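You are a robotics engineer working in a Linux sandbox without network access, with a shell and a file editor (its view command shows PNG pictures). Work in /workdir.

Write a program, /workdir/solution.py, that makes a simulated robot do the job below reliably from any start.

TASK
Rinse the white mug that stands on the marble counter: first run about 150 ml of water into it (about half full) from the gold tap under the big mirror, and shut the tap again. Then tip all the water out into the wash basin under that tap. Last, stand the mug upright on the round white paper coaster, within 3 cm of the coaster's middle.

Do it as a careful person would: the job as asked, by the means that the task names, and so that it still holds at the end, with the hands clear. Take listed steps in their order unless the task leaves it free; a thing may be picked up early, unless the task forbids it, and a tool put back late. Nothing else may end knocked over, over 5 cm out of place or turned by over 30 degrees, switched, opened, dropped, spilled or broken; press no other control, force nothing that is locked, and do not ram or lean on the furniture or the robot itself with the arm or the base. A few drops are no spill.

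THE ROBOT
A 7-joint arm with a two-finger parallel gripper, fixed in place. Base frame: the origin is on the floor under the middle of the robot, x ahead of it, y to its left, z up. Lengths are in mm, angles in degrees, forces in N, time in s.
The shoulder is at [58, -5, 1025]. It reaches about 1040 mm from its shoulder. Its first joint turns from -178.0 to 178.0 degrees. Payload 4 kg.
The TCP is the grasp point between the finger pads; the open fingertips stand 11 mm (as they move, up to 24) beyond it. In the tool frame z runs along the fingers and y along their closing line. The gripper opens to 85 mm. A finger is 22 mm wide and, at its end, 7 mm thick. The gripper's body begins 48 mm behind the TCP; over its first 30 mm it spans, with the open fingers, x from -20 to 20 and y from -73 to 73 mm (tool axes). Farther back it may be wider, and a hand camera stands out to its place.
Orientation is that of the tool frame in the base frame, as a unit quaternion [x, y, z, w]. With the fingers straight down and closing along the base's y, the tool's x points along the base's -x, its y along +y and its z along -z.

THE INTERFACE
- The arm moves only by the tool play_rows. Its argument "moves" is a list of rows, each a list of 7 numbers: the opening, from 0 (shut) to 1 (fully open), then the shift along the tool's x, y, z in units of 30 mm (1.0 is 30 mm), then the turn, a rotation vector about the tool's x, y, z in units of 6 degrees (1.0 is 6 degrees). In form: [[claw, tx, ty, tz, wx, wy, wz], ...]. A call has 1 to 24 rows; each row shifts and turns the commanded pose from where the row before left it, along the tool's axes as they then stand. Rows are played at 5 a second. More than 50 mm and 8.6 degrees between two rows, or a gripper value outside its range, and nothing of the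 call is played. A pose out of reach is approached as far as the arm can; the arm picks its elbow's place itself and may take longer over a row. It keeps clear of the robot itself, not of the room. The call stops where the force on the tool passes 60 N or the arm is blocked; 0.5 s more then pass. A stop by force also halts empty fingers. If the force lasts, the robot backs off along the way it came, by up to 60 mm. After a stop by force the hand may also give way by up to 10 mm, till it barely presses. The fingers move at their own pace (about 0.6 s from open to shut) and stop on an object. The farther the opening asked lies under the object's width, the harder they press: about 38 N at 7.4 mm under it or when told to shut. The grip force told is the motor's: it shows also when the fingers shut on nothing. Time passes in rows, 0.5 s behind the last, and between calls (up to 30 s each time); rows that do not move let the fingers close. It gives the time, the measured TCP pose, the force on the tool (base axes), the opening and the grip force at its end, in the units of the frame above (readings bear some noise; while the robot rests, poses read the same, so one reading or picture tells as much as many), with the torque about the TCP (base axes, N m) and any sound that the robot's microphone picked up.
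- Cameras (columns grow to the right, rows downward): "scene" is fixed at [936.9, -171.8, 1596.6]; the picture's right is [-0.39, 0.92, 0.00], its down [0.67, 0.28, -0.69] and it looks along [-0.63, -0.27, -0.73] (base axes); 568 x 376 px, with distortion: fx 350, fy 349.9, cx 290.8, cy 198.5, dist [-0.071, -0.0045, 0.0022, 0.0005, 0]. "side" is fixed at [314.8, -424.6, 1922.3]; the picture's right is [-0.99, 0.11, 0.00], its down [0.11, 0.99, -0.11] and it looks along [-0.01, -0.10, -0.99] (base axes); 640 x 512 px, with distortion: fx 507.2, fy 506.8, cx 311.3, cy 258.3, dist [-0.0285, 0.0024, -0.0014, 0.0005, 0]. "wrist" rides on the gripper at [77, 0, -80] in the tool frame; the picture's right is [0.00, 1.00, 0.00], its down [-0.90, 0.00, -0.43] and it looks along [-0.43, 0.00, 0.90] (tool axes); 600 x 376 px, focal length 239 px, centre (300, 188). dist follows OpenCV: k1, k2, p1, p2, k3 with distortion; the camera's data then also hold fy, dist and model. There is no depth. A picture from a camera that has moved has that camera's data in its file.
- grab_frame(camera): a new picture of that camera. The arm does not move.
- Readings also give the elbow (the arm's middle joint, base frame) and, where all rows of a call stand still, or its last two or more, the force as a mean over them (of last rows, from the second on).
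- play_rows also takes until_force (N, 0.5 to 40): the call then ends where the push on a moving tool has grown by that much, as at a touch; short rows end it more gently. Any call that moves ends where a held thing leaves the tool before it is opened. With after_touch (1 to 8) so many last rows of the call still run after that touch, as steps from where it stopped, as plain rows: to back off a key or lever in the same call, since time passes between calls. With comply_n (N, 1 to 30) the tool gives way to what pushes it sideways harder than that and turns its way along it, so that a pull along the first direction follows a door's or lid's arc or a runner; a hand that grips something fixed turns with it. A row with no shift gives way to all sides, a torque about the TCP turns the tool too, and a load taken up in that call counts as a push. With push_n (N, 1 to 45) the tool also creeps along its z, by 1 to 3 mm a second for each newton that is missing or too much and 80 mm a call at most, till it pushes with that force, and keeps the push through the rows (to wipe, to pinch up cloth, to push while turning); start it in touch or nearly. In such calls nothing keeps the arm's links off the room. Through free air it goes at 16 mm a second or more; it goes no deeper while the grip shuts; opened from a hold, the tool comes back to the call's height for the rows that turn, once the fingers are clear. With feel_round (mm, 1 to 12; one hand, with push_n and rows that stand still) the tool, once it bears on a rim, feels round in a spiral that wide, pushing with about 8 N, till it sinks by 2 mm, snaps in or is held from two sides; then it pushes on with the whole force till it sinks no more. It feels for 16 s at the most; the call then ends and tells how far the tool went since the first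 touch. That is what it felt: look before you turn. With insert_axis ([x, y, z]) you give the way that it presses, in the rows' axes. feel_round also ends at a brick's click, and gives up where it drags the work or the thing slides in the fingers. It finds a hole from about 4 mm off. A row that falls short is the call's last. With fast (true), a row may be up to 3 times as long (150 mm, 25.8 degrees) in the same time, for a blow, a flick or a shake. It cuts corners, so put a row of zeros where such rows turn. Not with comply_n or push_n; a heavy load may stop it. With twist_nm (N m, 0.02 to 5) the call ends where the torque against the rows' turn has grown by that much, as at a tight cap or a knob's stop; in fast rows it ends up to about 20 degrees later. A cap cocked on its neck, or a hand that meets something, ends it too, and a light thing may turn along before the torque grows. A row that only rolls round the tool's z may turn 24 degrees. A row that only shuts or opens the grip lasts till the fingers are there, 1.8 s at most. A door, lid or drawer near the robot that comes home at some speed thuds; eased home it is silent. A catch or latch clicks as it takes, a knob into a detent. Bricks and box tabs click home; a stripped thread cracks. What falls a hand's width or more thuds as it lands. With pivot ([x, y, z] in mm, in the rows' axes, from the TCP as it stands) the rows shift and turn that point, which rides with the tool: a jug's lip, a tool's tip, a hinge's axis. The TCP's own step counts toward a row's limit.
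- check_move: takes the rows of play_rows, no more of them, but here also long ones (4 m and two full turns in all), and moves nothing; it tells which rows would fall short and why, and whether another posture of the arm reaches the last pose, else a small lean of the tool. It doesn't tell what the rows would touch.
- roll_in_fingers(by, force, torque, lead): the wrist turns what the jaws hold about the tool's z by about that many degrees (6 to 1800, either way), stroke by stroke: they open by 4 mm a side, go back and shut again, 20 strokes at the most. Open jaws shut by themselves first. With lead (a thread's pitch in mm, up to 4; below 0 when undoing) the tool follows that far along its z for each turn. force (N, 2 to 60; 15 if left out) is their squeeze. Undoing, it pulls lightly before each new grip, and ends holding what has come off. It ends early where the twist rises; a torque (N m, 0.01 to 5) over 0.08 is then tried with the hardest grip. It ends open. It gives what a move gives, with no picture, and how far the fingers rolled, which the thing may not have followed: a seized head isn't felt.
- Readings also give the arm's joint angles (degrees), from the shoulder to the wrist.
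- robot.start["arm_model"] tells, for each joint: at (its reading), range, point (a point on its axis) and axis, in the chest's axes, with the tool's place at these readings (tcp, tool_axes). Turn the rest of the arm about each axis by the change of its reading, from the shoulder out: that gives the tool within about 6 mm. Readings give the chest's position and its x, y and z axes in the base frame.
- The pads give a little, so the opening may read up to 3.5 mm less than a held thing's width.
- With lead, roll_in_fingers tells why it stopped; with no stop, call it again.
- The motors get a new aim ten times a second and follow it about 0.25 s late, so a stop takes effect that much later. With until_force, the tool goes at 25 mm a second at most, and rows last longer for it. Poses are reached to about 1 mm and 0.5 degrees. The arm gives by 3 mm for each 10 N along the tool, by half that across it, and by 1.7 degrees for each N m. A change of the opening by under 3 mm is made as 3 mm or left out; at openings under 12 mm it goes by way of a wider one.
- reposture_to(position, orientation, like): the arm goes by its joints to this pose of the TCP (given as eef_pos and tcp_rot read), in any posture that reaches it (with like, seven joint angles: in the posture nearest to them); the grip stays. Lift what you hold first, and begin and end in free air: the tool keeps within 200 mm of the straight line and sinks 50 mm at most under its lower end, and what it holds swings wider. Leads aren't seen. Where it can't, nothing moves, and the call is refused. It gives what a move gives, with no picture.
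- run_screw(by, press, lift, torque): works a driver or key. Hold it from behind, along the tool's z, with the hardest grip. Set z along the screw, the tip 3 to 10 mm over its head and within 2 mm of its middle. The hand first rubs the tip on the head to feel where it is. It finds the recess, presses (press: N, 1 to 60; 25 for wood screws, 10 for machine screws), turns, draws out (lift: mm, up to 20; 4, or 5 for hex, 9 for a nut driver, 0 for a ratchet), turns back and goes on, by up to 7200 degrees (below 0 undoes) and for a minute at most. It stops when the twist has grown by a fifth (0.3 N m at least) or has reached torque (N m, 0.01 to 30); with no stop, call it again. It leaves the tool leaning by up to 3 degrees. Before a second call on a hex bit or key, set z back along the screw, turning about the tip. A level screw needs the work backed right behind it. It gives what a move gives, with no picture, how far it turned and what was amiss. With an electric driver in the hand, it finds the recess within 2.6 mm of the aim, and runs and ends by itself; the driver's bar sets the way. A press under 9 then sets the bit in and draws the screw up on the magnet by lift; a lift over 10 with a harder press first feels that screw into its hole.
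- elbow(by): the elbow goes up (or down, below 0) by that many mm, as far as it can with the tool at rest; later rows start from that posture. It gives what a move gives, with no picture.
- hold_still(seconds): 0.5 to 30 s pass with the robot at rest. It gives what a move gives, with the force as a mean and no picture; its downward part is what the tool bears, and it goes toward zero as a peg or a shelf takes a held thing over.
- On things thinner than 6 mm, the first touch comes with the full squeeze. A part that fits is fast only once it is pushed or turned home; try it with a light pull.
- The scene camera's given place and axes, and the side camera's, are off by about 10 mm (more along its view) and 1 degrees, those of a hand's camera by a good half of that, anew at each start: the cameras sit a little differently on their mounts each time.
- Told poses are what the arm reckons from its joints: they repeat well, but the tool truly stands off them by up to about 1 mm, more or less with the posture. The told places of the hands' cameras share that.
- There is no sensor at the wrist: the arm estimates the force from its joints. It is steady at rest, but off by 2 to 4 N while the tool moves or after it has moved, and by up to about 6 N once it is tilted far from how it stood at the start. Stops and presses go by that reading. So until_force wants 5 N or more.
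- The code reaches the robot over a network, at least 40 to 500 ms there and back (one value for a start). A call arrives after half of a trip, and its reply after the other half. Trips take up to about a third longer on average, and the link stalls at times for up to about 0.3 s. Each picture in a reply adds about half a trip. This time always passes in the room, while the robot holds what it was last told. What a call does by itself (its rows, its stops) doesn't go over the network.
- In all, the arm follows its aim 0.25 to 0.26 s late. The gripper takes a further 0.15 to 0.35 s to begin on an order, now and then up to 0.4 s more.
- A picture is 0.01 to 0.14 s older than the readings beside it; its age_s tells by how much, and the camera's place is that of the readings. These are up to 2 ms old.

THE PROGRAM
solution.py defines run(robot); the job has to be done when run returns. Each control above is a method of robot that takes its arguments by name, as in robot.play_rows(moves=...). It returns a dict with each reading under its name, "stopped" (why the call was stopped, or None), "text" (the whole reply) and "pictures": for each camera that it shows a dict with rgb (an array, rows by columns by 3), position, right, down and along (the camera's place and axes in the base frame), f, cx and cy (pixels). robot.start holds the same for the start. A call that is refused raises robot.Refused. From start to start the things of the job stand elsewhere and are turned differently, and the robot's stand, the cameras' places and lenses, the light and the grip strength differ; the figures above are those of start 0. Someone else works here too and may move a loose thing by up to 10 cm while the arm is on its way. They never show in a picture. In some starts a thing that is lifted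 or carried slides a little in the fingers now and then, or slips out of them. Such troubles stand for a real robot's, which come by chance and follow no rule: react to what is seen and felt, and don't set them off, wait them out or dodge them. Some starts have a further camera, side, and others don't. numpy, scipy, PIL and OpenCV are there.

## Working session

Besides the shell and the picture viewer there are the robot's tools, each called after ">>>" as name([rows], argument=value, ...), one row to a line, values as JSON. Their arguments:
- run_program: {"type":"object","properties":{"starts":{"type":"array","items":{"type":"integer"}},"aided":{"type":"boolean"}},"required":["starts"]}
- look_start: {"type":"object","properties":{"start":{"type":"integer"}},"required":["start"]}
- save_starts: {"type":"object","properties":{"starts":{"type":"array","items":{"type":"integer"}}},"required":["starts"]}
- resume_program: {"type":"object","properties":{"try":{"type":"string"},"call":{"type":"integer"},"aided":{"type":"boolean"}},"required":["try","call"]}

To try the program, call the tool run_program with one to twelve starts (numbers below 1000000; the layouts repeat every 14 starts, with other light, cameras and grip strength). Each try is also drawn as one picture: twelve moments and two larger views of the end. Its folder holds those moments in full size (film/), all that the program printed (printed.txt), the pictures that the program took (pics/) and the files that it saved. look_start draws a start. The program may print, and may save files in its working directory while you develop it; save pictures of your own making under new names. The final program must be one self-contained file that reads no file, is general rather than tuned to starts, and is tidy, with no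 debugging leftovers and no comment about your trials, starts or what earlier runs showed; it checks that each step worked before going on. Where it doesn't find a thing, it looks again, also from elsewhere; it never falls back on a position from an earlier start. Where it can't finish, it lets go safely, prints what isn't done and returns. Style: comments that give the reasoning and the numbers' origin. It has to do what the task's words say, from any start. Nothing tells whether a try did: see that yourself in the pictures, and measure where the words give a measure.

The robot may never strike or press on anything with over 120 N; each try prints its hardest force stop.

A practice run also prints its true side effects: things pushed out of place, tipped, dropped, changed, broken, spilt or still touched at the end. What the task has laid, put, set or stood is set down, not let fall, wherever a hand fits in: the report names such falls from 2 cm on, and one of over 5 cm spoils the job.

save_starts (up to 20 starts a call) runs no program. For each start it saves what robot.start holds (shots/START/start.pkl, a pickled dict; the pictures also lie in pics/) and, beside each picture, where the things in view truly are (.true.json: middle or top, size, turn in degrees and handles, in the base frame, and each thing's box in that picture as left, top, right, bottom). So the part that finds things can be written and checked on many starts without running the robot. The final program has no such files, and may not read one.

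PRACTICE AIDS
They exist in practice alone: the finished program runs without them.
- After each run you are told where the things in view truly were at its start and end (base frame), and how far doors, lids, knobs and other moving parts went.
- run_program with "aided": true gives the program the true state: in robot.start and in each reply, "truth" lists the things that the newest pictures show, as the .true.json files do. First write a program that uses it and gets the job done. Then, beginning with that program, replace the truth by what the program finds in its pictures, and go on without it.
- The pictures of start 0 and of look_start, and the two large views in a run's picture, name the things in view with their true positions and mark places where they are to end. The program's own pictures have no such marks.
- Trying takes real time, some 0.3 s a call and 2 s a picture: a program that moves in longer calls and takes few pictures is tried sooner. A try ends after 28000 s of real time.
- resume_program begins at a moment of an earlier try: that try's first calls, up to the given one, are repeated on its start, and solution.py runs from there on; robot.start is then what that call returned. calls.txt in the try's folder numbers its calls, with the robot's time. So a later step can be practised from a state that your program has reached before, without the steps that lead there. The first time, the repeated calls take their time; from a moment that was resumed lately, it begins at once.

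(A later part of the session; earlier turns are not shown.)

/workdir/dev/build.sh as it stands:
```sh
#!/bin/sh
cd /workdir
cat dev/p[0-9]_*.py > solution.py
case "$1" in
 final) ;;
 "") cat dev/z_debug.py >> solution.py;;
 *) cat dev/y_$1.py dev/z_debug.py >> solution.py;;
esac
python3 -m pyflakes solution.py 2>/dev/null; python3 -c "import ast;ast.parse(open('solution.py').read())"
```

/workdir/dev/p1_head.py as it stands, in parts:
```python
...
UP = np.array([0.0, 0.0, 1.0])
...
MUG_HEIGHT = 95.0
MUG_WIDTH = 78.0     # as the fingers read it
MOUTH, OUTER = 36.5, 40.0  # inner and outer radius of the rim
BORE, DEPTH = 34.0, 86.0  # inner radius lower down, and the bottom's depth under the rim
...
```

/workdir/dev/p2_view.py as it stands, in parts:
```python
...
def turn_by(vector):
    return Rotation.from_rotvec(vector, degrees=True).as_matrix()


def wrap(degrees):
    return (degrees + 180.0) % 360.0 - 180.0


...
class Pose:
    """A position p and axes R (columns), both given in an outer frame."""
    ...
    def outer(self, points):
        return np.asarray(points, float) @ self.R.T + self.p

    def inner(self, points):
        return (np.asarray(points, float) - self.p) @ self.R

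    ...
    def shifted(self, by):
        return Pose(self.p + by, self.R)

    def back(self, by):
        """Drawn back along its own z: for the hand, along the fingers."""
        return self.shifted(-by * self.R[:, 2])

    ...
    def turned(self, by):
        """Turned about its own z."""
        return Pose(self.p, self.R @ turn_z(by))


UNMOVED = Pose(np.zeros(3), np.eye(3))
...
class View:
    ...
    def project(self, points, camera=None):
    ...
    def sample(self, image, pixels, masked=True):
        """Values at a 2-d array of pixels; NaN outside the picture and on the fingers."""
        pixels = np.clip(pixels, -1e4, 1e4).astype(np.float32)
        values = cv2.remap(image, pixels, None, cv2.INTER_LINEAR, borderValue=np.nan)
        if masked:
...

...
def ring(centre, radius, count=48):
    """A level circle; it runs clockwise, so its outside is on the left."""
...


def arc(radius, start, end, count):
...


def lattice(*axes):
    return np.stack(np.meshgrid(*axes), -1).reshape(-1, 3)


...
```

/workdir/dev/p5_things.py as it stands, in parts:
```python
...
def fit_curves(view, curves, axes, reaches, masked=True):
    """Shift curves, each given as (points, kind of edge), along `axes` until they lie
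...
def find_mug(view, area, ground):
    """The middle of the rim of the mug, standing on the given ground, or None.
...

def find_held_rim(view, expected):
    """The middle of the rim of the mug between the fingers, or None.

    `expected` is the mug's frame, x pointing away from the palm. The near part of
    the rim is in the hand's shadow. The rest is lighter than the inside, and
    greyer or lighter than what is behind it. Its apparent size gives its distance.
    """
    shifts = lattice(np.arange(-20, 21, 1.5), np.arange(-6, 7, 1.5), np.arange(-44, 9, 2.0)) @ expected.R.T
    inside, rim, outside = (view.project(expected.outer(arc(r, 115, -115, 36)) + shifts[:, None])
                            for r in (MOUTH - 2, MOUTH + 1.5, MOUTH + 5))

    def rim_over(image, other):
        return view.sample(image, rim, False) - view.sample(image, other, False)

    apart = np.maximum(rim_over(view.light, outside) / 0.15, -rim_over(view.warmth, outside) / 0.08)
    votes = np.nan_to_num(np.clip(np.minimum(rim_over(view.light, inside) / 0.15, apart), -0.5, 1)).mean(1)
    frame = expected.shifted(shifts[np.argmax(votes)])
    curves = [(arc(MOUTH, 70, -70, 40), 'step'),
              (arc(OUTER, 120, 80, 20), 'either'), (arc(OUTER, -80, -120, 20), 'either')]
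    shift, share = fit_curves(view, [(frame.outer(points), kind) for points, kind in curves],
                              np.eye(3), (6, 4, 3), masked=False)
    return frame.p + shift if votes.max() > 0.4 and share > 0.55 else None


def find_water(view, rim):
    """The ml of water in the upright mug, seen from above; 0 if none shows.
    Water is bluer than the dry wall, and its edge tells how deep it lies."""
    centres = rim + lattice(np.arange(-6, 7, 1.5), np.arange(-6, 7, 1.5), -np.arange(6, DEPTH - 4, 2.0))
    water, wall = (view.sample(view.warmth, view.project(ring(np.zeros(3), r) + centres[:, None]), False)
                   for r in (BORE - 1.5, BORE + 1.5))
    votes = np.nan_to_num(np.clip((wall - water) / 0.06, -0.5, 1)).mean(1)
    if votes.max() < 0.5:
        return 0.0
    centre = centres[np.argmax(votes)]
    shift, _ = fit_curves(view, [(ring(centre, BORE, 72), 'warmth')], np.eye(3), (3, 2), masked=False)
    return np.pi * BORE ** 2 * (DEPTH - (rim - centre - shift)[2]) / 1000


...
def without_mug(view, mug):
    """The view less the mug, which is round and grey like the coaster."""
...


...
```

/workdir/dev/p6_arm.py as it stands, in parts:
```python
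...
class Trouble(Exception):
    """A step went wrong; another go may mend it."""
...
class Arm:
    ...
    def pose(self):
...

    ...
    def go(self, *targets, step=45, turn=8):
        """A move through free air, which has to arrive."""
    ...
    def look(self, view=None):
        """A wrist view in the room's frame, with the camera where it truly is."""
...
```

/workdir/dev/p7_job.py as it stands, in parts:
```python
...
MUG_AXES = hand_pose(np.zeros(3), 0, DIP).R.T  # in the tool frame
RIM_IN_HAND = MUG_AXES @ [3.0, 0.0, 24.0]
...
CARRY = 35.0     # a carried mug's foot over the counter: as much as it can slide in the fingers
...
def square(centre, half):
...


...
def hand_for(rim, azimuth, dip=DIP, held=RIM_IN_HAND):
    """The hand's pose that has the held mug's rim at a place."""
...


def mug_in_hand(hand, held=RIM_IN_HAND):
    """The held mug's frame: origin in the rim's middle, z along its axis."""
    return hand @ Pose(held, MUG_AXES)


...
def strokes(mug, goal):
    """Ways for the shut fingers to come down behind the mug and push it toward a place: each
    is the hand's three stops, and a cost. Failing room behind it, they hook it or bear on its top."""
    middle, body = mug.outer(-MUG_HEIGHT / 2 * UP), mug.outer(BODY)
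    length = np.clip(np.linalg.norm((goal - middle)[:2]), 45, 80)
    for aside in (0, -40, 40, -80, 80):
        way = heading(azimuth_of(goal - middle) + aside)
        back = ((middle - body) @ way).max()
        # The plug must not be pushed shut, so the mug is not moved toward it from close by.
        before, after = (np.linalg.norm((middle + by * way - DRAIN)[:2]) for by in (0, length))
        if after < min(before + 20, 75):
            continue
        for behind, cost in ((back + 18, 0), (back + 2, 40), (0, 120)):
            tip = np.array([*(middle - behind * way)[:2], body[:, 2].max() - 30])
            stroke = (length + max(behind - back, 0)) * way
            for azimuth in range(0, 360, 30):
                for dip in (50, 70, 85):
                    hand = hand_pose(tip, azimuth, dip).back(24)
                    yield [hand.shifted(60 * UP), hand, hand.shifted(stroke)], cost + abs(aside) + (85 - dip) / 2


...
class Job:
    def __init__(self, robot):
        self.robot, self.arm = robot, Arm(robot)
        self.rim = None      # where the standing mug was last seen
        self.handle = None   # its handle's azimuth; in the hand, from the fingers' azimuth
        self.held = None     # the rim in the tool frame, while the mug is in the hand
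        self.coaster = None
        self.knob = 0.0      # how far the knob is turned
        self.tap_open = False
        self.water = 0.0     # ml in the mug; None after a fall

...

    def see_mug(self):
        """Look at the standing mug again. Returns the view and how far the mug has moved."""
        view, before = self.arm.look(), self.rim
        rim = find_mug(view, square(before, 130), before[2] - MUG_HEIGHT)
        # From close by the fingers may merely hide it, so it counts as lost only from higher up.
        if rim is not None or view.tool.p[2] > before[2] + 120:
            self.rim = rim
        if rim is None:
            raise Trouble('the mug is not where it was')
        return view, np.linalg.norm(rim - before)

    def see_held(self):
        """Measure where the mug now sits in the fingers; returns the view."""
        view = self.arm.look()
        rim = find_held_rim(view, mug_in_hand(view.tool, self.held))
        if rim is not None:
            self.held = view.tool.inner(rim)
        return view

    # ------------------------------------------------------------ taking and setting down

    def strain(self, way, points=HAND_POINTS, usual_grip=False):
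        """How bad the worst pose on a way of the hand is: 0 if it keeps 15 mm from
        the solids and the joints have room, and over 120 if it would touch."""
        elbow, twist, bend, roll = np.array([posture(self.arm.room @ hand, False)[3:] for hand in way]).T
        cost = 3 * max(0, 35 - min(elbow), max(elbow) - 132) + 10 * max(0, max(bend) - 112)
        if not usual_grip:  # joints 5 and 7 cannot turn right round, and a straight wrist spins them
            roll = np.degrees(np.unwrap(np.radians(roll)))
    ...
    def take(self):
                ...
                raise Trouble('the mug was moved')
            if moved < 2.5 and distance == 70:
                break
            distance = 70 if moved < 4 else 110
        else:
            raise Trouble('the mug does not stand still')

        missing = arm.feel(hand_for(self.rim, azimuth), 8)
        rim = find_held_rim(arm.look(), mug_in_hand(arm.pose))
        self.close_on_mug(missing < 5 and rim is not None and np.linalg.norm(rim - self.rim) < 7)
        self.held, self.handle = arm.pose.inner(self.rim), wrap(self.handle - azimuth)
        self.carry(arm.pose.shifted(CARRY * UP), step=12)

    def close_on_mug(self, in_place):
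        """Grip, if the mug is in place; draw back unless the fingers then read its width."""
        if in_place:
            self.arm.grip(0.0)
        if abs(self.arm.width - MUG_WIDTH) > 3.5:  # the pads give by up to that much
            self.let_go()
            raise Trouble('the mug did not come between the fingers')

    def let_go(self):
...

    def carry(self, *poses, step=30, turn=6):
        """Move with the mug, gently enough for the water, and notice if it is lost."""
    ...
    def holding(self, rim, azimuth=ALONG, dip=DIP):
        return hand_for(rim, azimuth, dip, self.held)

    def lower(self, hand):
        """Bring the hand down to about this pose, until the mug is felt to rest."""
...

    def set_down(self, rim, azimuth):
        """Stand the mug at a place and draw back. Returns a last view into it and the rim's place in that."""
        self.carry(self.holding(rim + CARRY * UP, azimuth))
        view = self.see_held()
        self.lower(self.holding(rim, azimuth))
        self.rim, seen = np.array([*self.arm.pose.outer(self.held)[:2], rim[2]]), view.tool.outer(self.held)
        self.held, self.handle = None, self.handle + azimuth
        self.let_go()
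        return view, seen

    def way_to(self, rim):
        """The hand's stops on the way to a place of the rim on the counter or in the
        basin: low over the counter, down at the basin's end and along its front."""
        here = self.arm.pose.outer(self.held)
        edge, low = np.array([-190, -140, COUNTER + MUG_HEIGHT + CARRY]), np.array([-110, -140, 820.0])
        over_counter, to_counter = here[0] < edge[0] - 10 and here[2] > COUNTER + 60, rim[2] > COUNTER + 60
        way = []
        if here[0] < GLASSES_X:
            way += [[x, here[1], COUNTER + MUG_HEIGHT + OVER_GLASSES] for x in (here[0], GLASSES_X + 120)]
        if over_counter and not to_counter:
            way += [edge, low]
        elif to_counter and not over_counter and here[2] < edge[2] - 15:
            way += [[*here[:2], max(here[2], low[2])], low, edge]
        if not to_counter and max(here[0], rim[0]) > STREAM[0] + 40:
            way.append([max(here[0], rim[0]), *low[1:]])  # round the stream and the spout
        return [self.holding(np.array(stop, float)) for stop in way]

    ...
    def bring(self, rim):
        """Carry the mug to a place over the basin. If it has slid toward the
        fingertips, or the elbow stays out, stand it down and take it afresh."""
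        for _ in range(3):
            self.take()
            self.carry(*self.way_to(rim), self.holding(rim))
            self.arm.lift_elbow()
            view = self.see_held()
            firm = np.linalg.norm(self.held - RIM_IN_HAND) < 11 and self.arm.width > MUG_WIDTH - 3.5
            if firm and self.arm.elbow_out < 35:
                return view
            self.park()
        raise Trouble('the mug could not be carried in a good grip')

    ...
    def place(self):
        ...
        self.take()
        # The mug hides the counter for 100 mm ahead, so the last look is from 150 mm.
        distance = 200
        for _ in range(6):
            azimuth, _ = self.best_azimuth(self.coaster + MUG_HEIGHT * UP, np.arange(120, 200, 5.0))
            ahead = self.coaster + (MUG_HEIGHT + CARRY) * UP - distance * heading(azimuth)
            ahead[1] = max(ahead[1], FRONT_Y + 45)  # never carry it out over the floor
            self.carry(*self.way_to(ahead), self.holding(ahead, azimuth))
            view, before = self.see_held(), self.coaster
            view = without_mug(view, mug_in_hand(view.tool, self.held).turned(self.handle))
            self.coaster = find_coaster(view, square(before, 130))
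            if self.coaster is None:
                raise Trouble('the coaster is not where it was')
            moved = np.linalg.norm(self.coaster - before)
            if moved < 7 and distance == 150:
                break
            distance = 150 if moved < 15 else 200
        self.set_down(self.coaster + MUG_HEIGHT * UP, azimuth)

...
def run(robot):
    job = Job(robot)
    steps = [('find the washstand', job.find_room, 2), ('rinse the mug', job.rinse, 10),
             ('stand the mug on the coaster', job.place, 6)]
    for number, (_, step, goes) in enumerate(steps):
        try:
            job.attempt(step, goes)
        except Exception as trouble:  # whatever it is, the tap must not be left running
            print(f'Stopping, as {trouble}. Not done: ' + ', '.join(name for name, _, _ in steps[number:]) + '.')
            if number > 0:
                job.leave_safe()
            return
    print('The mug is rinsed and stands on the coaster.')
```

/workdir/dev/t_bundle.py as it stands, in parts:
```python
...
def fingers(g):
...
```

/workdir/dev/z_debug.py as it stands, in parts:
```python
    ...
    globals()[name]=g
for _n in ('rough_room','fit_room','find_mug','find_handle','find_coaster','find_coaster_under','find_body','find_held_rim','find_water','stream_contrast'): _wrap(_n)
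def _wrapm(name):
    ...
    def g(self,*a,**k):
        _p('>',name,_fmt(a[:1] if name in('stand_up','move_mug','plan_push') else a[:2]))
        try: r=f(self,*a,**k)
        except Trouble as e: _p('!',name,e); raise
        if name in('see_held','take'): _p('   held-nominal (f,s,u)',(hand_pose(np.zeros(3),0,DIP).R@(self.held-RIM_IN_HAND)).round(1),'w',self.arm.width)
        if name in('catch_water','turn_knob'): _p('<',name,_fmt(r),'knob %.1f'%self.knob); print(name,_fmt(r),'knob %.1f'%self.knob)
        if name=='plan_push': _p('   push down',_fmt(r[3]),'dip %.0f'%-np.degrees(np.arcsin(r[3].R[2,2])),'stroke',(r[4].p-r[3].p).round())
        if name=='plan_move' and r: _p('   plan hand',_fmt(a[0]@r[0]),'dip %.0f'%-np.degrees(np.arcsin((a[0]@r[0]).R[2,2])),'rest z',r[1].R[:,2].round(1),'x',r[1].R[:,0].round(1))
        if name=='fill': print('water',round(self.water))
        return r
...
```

```bash
cd /workdir && python3 - <<'E'
def sub(s,old,new):
    assert s.count(old)==1,(s.count(old),old); return s.replace(old,new)
p='dev/p5_things.py'; s=open(p).read()
old=s[s.index("def find_held_rim"):s.index("def find_water")]
new='''def mouth_votes(view, rims, axes):
    """For mugs with these rims and axes, seen into from the hand: how well
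    each one's rim matches the picture, and how well its inner bottom."""
    def pixels(points):
        return view.project(rims[:, None] + points @ axes.transpose(0, 2, 1))

    def rim_over(image, other):
        return view.sample(image, rim, False) - view.sample(image, other, False)

    # The near part of the rim is in the hand's shadow. The rest is lighter than the inside,
    # and greyer or lighter than what is behind it, unless that is the mug's own wall.
    outward, eye = arc(1, 120, -120, 31), (view.camera.p - rims)[:, None] @ axes
    inside, rim, outside = (pixels(r * outward) for r in (MOUTH - 2, MOUTH + 1.5, MOUTH + 5))
    apart = np.maximum(rim_over(view.light, outside) / 0.15, -rim_over(view.warmth, outside) / 0.08)
    apart[(eye * outward).sum(2) > OUTER] = 1
    votes = np.clip(np.minimum(rim_over(view.light, inside) / 0.15, apart), -0.5, 1)

    # The bottom has a sharp edge too, but unlike the water's it is no change of colour.
    bottom = ring(-DEPTH * UP, BORE, 24)
    in_sight = np.linalg.norm(bottom + (eye - bottom) * DEPTH / (DEPTH + eye[..., 2:]), axis=2) < MOUTH - 4
    slope = np.hypot(*np.gradient(view.light)) - 1.5 * np.hypot(*np.gradient(view.warmth))
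    sharp = np.clip(view.sample(slope, pixels(bottom), False) / 0.04, 0, 1) - 0.5
    return np.nan_to_num(votes).mean(1), np.nan_to_num(sharp * in_sight).mean(1)


def find_held(view, usual):
    """The middle of the rim of the mug between the fingers and its lean, or None.

    `usual` is the mug's frame in the usual grip, x pointing away from the palm.
    The pads let it slide, and turn about the line between them: that is the lean.
    The rim's apparent size gives its distance, and the bottom's place the lean.
    """
    def frames(x):  # from shifts along, across and up, and turns about the first two
        return usual.outer(x[:, :3]), usual.R @ turn_by(np.column_stack([x[:, 3:], 0 * x[:, 0]]))

    # It falls out beyond these shifts; leaning ahead, it meets the palm at 20 degrees.
    x = lattice(np.arange(-24, 21, 2.0), [-2.5, 0, 2.5], np.arange(-44, 9, 2.5), [0], np.arange(-60, 21, 6.0))
    random = np.random.default_rng(0)
    for spread, keep in ((1.0, 100), (0.7, 30), (0.5, 10), (0.3, 4), (0, 1)):
        rim, bottom = mouth_votes(view, *frames(x))
        best = np.argsort(-rim - 0.7 * bottom)[:keep]
        shake = np.outer(np.linspace(0, spread, 4000 // keep), [1.2, 1.5, 1.5, 1.5, 3])
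        x = (x[best, None] + shake * random.normal(size=(keep, *shake.shape))).reshape(-1, 5)
    if rim[best[0]] < 0.6:  # a true rim gets 0.7 to 1
        return None
    frame = Pose(*(part[0] for part in frames(x[:1])))
    curves = [(arc(MOUTH, 70, -70, 40), 'step'),
              (arc(OUTER, 120, 80, 20), 'either'), (arc(OUTER, -80, -120, 20), 'either')]
    shift, _ = fit_curves(view, [(frame.outer(points), kind) for points, kind in curves],
                          np.eye(3), (4, 3), masked=False)
    return frame.p + shift, x[0, 4] if abs(x[0, 4]) > 3 else 0.0  # less is within the noise


'''
s=s.replace(old,new); open(p,'w').write(s)

p='dev/p2_view.py'; s=open(p).read()
s=sub(s,"return np.stack(np.meshgrid(*axes), -1).reshape(-1, 3)","return np.stack(np.meshgrid(*axes), -1).reshape(-1, len(axes))"); open(p,'w').write(s)

p='dev/p7_job.py'; s=open(p).read()
s=sub(s,'''def mug_in_hand(hand, held=RIM_IN_HAND):
    """The held mug's frame: origin in the rim's middle, z along its axis."""
    return hand @ Pose(held, MUG_AXES)''','''def mug_in_hand(hand, held=RIM_IN_HAND, lean=0.0):
    """The held mug's frame: origin in the rim's middle, z along its axis."""
    return hand @ Pose(held, MUG_AXES @ turn_by([0, lean, 0]))''')
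s=sub(s,'''        self.coaster = None
        self.knob''','''        self.lean = 0.0      # how far it has turned about the line between the fingers
        self.doubts = 0      # how often it was not as expected since it was last taken
        self.coaster = None
        self.knob''')
old=s[s.index("    def see_mug(self):"):s.index("    # ------------------------------------------------------------ taking and setting down")]
new='''    def doubt(self, why):
        """Give up this go at the mug. Once, the fingers may merely have hidden it.
        After that it counts as lost: it may lie, or lean on its handle."""
        self.doubts += 1
        if self.doubts > 1:
            self.rim = None
        raise Trouble(why)

    def see_mug(self):
        """Look at the standing mug again. Returns the view and how far the mug has moved."""
        view, before = self.arm.look(), self.rim
        rim = find_mug(view, square(before, 130), before[2] - MUG_HEIGHT)
        if rim is None:
            self.doubt('the mug is not where it was')
        self.rim = rim
        return view, np.linalg.norm(rim - before)

    def see_held(self):
        """Measure how the mug now sits in the fingers. Returns the view and how far its
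        rim or its foot has moved in them; if it isn't made out, that is infinite."""
        view = self.arm.look()
        found = find_held(view, mug_in_hand(view.tool))
        if found is None:
            return view, np.inf
        ends = [np.zeros(3), -MUG_HEIGHT * UP]
        before = mug_in_hand(UNMOVED, self.held, self.lean).outer(ends)
        self.held, self.lean = view.tool.inner(found[0]), found[1]
        return view, np.linalg.norm(mug_in_hand(UNMOVED, self.held, self.lean).outer(ends) - before, axis=1).max()

'''
s=s.replace(old,new)
s=sub(s,'''        rim = find_held_rim(arm.look(), mug_in_hand(arm.pose))
        self.close_on_mug(missing < 5 and rim is not None and np.linalg.norm(rim - self.rim) < 7)
        self.held, self.handle = arm.pose.inner(self.rim), wrap(self.handle - azimuth)
''','''        rim, lean = find_held(arm.look(), mug_in_hand(arm.pose)) or (np.inf, 0)
        self.close_on_mug(missing < 5 and np.linalg.norm(rim - self.rim) < 7 and abs(lean) < 12)
        self.held, self.handle = arm.pose.inner(self.rim), wrap(self.handle - azimuth)
        self.lean, self.doubts = 0.0, 0
''')
s=sub(s,"            raise Trouble('the mug did not come between the fingers')","            self.doubt('the mug did not come between the fingers')")
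s=sub(s,'''        return hand_for(rim, azimuth, dip, self.held)
''','''        """The hand's pose that has the rim at a place; it makes up for the mug's lean."""
        return hand_for(rim, azimuth, dip - self.lean, self.held)
''')
old=s[s.index("    def set_down(self"):s.index("    def way_to(self")]
new='''    def set_down(self, rim, azimuth):
        """Stand the mug at a place and draw back. Returns a last view into it and the rim's place in that."""
        self.carry(self.holding(rim + CARRY * UP, azimuth))
        self.see_held()
        for _ in range(3):
            self.lower(self.holding(rim, azimuth))
            # If it has turned in the fingers meanwhile, it would topple when let go.
            view, slid = self.see_held()
            if slid < 15:
                break
            self.carry(self.arm.pose.shifted(CARRY * UP))
        else:
            self.lower(self.holding(rim, azimuth))
        seen = view.tool.outer(self.held)
        self.rim = np.array([*self.arm.pose.outer(self.held)[:2], rim[2]])
        self.held, self.handle = None, self.handle + azimuth
        self.let_go()
        return view, seen

'''
s=s.replace(old,new)
s=sub(s,'''        """Carry the mug to a place over the basin. If it has slid toward the
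        fingertips, or the elbow stays out, stand it down and take it afresh."""''','''        """Carry the mug to a place over the basin, and return a view into it. If it has slid
        or turned in the fingers, or the elbow stays out, stand it down and take it afresh."""''')
s=sub(s,'''            view = self.see_held()
            firm = np.linalg.norm(self.held - RIM_IN_HAND) < 11 and self.arm.width > MUG_WIDTH - 3.5
            if firm and self.arm.elbow_out < 35:
''','''            view, slid = self.see_held()
            firm = np.isfinite(slid) and np.linalg.norm(self.held - RIM_IN_HAND) < 11 and abs(self.lean) < 10
            if firm and self.arm.width > MUG_WIDTH - 3.5 and self.arm.elbow_out < 35:
''')
s=sub(s,'''        for _ in range(3):
            self.bring(np.array([-60.0, -130.0, 850.0]))
''','''        over_basin = np.array([-60.0, -130.0, 850.0])
        self.bring(over_basin)
        for _ in range(3):
''')
s=sub(s,'''            view = self.see_held()
            self.water = find_water(view, view.tool.outer(self.held))
            if self.water == 0:''','''            view = self.bring(over_basin)  # only in the usual grip does the camera see the bottom
            self.water = find_water(view, view.tool.outer(self.held))
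            if self.water == 0:''')
s=sub(s,'''            view, before = self.see_held(), self.coaster
            view = without_mug(view, mug_in_hand(view.tool, self.held).turned(self.handle))
''','''            (view, _), before = self.see_held(), self.coaster
            view = without_mug(view, mug_in_hand(view.tool, self.held, self.lean).turned(self.handle))
''')
s=sub(s,"for behind, cost in ((back + 18, 0), (back + 2, 40), (0, 120)):","for behind, cost in ((back + 18, 0), (back + 2, 30), (back - 12, 90), (0, 100 if upright else 300)):")
s=sub(s,'''    length = np.clip(np.linalg.norm((goal - middle)[:2]), 45, 80)
''','''    length, upright = np.clip(np.linalg.norm((goal - middle)[:2]), 45, 80), mug.R[2, 2] > 0.9
''')
s=sub(s,"job.rinse, 10)","job.rinse, 15)"); s=sub(s,"job.place, 6)","job.place, 12)")
open(p,'w').write(s)
p='dev/z_debug.py'; s=open(p).read()
s=s.replace("'find_held_rim'","'find_held'").replace(".round(1),'w',self.arm.width)",".round(1),'lean %.0f'%self.lean,'w',self.arm.width,'slid %.0f'%r[1] if r else '')")
open(p,'w').write(s)
E
dev/build.sh; sed -n '/def set_down/,/def way_to/p' dev/p7_job.py; cat dev/p7_job.py | grep -n "def lower" -A9
```

```text
    def set_down(self, rim, azimuth):
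        """Stand the mug at a place and draw back. Returns a last view into it and the rim's place in that."""
        self.carry(self.holding(rim + CARRY * UP, azimuth))
        self.see_held()
        for _ in range(3):
            self.lower(self.holding(rim, azimuth))
            # If it has turned in the fingers meanwhile, it would topple when let go.
            view, slid = self.see_held()
            if slid < 15:
                break
            self.carry(self.arm.pose.shifted(CARRY * UP))
        else:
            self.lower(self.holding(rim, azimuth))
        seen = view.tool.outer(self.held)
        self.rim = np.array([*self.arm.pose.outer(self.held)[:2], rim[2]])
        self.held, self.handle = None, self.handle + azimuth
        self.let_go()
        return view, seen

    def way_to(self, rim):
380:    def lower(self, hand):
381-        """Bring the hand down to about this pose, until the mug is felt to rest."""
382-        self.carry(hand.shifted(12 * UP), step=20)
383-        # The force reading is only good for 5 N, so a light touch counts only at the right height.
384-        for force in (6, 6, 10):
385-            if self.arm.feel(hand.shifted(-8 * UP), force) < 11:
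386-                break
387-        self.check_held()
388-
389-    def set_down(self, rim, azimuth):
```

```bash
cd /workdir && ls && ls dev && wc -l dev/p*.py solution.py && cat dev/build.sh
```

```text
dev
pics
runs
shots
solution.py
start0
view
base.py
build.sh
ds.py
e1.py
e2.py
e3.py
e4.py
e5.py
final_v1.py
fits.pkl
gaps1.pkl
gaps2.pkl
geo.py
held.pkl
kin.py
lib.py
mk_held.py
mont.py
mounts.pkl
old_p5_v2.txt
old_p6_v3.txt
old_p7_v1.txt
old_p7_v2.txt
old_p7_v3.txt
p1_head.py
p2_view.py
p3_room.py
p4_fit.py
p5_things.py
p6_arm.py
p7_job.py
r_held.sh
show.py
stand.pkl
sum_rough.py
t_bundle.py
t_drain.py
t_find.py
t_fit.py
t_fp.py
t_gap.py
t_h.py
t_held.py
t_plan.py
t_plan2.py
t_pose.py
t_push.py
t_q.py
t_rim.py
t_rough.py
t_run.py
t_up.py
t_why.py
t_x.py
tr.sh
v_held.py
x_held.py
y_drop.py
y_off.py
y_tilt.py
z_debug.py
    55 dev/p1_head.py
   191 dev/p2_view.py
    86 dev/p3_room.py
    70 dev/p4_fit.py
   298 dev/p5_things.py
   148 dev/p6_arm.py
   751 dev/p7_job.py
  1673 solution.py
  3272 total
#!/bin/sh
cd /workdir
cat dev/p[0-9]_*.py > solution.py
case "$1" in
 final) ;;
 "") cat dev/z_debug.py >> solution.py;;
 *) cat dev/y_$1.py dev/z_debug.py >> solution.py;;
esac
python3 -m pyflakes solution.py 2>/dev/null; python3 -c "import ast;ast.parse(open('solution.py').read())"
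```

```bash
cd /workdir && cat dev/p1_head.py dev/p2_view.py
```

```text
"""Rinse the white mug under the gold tap and stand it on the paper coaster.

The plug in the drain stands on edge right under the tap, so the mug cannot be
stood there. With one hand the order is therefore: open the tap, hold the mug in
the stream, stand it aside in the basin, shut the tap, take the mug again, tip
it out and stand it on the coaster.

Places are given in the room's frame, which is found anew from the pictures:
its origin is on the floor under the basin, x runs to the right along the
counter, y toward the mirror and z up. Lengths are in mm, angles in degrees.
"""
import copy

import cv2
import numpy as np
from scipy.ndimage import maximum_filter
from scipy.optimize import least_squares
from scipy.spatial.transform import Rotation

UP = np.array([0.0, 0.0, 1.0])

# The build of the washstand, triangulated from wrist pictures to about 1 mm.
COUNTER = 820.0                          # top of the marble
SEAM = 800.7                             # dark line where the basin meets the marble
FLOOR = 680.0                            # flat bottom of the basin
FRONT_Y = -368.3                         # front edge of the counter
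JOINT_X = 372.0                          # dark joint between two slabs
OPENING = (-256.7, 256.7, -255.0, 77.0)  # cut-out for the basin: x from, to, y from, to
DRAIN, DRAIN_RADIUS = np.array([-4.5, -20.0, 678.0]), 20.9
KNOB = np.array([111.0, 174.0, 881.0])   # square, 50 mm wide; opens anticlockwise
STREAM = np.array([11.0, 2.0, 0.0])      # the water falls straight down here
SPOUT_TOP = 1000.0

# What the hand and the mug must keep out of: x from, to, y from, to, z from, to.
SOLIDS = np.array([
    (-2000, -240, FRONT_Y, 300, 0, COUNTER),  # the counter around the basin,
    (240, 2000, FRONT_Y, 300, 0, COUNTER),    # with its walls' inward slope added
    (-240, 240, FRONT_Y, -243, 0, COUNTER),
    (-240, 240, 65, 300, 0, COUNTER),
    (-240, 240, FRONT_Y, 300, 0, FLOOR),
    (-632, -334, 38, 290, 0, 925),            # bamboo box with its drawer knob
    (-12, 32, -17, 200, 930, SPOUT_TOP)])     # spout

# Where loose things can stand: x from, to, y from, to.
COUNTER_AREA = (-820, -270, -370, 40)
BASIN_AREA = (-210, 210, -215, 35)

# The mug and the coaster, measured in the same way.
MUG_HEIGHT = 95.0
MUG_WIDTH = 78.0     # as the fingers read it
MOUTH, OUTER = 36.5, 40.0  # inner and outer radius of the rim
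BORE, DEPTH = 34.0, 86.0  # inner radius lower down, and the bottom's depth under the rim
COASTER = 49.0       # radius

WATER = 150.0        # ml, as asked


# ---------------------------------------------------------------- geometry

def turn_z(degrees):
    return Rotation.from_euler('z', degrees, degrees=True).as_matrix()


def turn_by(vector):
    return Rotation.from_rotvec(vector, degrees=True).as_matrix()


def wrap(degrees):
    return (degrees + 180.0) % 360.0 - 180.0


def unit(vectors):
    return vectors / (np.linalg.norm(vectors, axis=-1, keepdims=True) + 1e-9)


def azimuth_of(vector):
    return np.degrees(np.arctan2(vector[1], vector[0]))


def heading(degrees):
    """Level unit vector(s) at an azimuth."""
    a = np.radians(degrees)
    return np.stack([np.cos(a), np.sin(a), np.zeros_like(a)], -1)


class Pose:
    """A position p and axes R (columns), both given in an outer frame."""

    def __init__(self, p, R):
        self.p, self.R = np.array(p, float), np.array(R, float)

    def outer(self, points):
        return np.asarray(points, float) @ self.R.T + self.p

    def inner(self, points):
        return (np.asarray(points, float) - self.p) @ self.R

    def __matmul__(self, other):
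        return Pose(self.outer(other.p), self.R @ other.R)

    def inverse(self):
        return Pose(-self.R.T @ self.p, self.R.T)

    def shifted(self, by):
        return Pose(self.p + by, self.R)

    def back(self, by):
        """Drawn back along its own z: for the hand, along the fingers."""
        return self.shifted(-by * self.R[:, 2])

    def turn_to(self, other):
        """The rotation vector to another pose, in this one's axes."""
        return Rotation.from_matrix(self.R.T @ other.R).as_rotvec(degrees=True)

    def turned(self, by):
        """Turned about its own z."""
        return Pose(self.p, self.R @ turn_z(by))


UNMOVED = Pose(np.zeros(3), np.eye(3))


def hand_pose(p, azimuth, dip, roll=0.0):
    """Fingers along an azimuth and dipped under the level; unrolled, they
    close level and the camera is on top."""
    ahead, d = heading(azimuth), np.radians(dip)
    z = ahead * np.cos(d) - UP * np.sin(d)
    x = ahead * np.sin(d) + UP * np.cos(d)
    return Pose(p, np.column_stack([x, np.cross(z, x), z]) @ turn_z(roll))


# ---------------------------------------------------------------- pictures

class View:
    """A picture and the pose of its camera.

    It is kept as logarithms, so that differences do not depend on the light:
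    `light` is the brightness and `warmth` is red over blue. Marble is warm,
    gold is warmer, and the mug and the coaster are much less so.
    """

    def __init__(self, picture, tool=None):
        rgb = cv2.GaussianBlur(picture['rgb'].astype(np.float32), (0, 0), 0.7)
        log = np.log(rgb + 8.0)
        self.light = log.mean(2)
        self.warmth = cv2.GaussianBlur(log[..., 0] - log[..., 2], (0, 0), 0.8)
        axes = [picture[key] for key in ('right', 'down', 'along')]
        self.camera = Pose(picture['position'], np.column_stack(axes))
        self.focal = np.array([picture['f'], picture.get('fy', picture['f'])])
        self.centre = np.array([picture['cx'], picture['cy']])
        self.dist = picture.get('dist')
        self.tool = tool
        # The fingers fill two wedges in the lower part of a wrist picture.
        self.free = np.ones(self.light.shape, np.uint8)
        if tool is not None:
            v, u = np.indices(self.free.shape)
            aside = np.abs(u - self.centre[0])
            self.free[(v > 222) & (aside > 45) & (aside < 135 + 1.7 * (v - 222))] = 0

    def without(self, *bodies):
        """The view less what some convex bodies, each given by points, cover of it."""
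        view = copy.copy(self)
        view.free = self.free.copy()
        for pixels in map(self.project, bodies):
            pixels = np.clip(pixels[pixels[:, 0] > -1e4], -3000, 3000).astype(np.int32)
            if len(pixels):
                cv2.fillConvexPoly(view.free, cv2.convexHull(pixels), 0)
        return view

    def project(self, points, camera=None):
        local = (camera or self.camera).inner(points)
        xy = local[..., :2] / np.maximum(local[..., 2:], 1.0)
        if self.dist is not None:
            k1, k2, p1, p2, k3 = self.dist
            x, y = xy[..., 0], xy[..., 1]
            r = np.minimum(x * x + y * y, 2.0)  # the model folds back far outside the picture
            gain = 1 + r * (k1 + r * (k2 + r * k3))
            xy = np.stack([x * gain + 2 * p1 * x * y + p2 * (r + 2 * x * x),
                           y * gain + 2 * p2 * x * y + p1 * (r + 2 * y * y)], -1)
        return np.where(local[..., 2:] > 1.0, self.centre + self.focal * xy, -1e4)

    def sample(self, image, pixels, masked=True):
        """Values at a 2-d array of pixels; NaN outside the picture and on the fingers."""
        pixels = np.clip(pixels, -1e4, 1e4).astype(np.float32)
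        values = cv2.remap(image, pixels, None, cv2.INTER_LINEAR, borderValue=np.nan)
        if masked:
            values[cv2.remap(self.free, pixels, None, cv2.INTER_NEAREST) == 0] = np.nan
        return values

    def plan(self, image, z, xs, ys):
        """The picture as seen from straight above, true to scale at the height z."""
        x, y = np.meshgrid(xs, ys)
        return self.sample(image, self.project(np.stack([x, y, np.full(x.shape, z)], -1)))

    def around(self, image, centre, inner, outer):
        """The median over a level ring between two radii; NaN if it is out of sight."""
        values = self.sample(image, self.project([ring(centre, r) for r in np.linspace(inner, outer, 4)]))
        values = values[np.isfinite(values)]
        return np.median(values) if values.size > 16 else np.nan

    def edges(self, pixels, normals, reach, kind='step', masked=True):
        """Search along each normal for an edge: its offset in pixels and its contrast.

        A 'step' gets lighter along the normal, a 'line' is thin and dark, and
        at 'either' or 'warmth' the brightness or the colour changes either way.
        """
        steps = np.arange(-reach - 3.0, reach + 3.1, 0.5)
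        where = pixels[:, None] + steps[None, :, None] * normals[:, None]
        if kind == 'warmth':
            profile = self.sample(self.warmth, where, masked)
        else:  # on a linear scale: logarithms would pull an edge to its dark side
            profile = np.exp(self.sample(self.light, where, masked))
            profile /= profile.mean(1, keepdims=True)
        if kind == 'line':
            response = np.minimum(profile[:, :-8], profile[:, 8:]) - profile[:, 4:-4]
        else:
            response = profile[:, 6:-2] - profile[:, 2:-6]
        response = np.nan_to_num(response if kind in ('step', 'line') else np.abs(response))
        rows = np.arange(len(pixels))
        k = np.argmax(response[:, 1:-1], 1) + 1
        before, peak, after = (response[rows, k + i] for i in (-1, 0, 1))
        bend = before - 2 * peak + after
        offset = steps[k + 4] + 0.25 * (before - after) / np.minimum(bend, -1e-6)
        return offset, np.where((peak >= before) & (peak >= after), peak, 0.0)


def line(a, b, count):
    return np.linspace(np.array(a, float), np.array(b, float), count)


def ring(centre, radius, count=48):
    """A level circle; it runs clockwise, so its outside is on the left."""
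    return centre + radius * heading(np.linspace(360, 0, count, endpoint=False))


def arc(radius, start, end, count):
    return radius * heading(np.linspace(start, end, count))


def lattice(*axes):
    return np.stack(np.meshgrid(*axes), -1).reshape(-1, len(axes))


def left_normals(pixels):
    """Unit normals of a curve in a picture, toward its left side."""
    return unit(np.gradient(pixels, axis=-2))[..., ::-1] * [1, -1]
```

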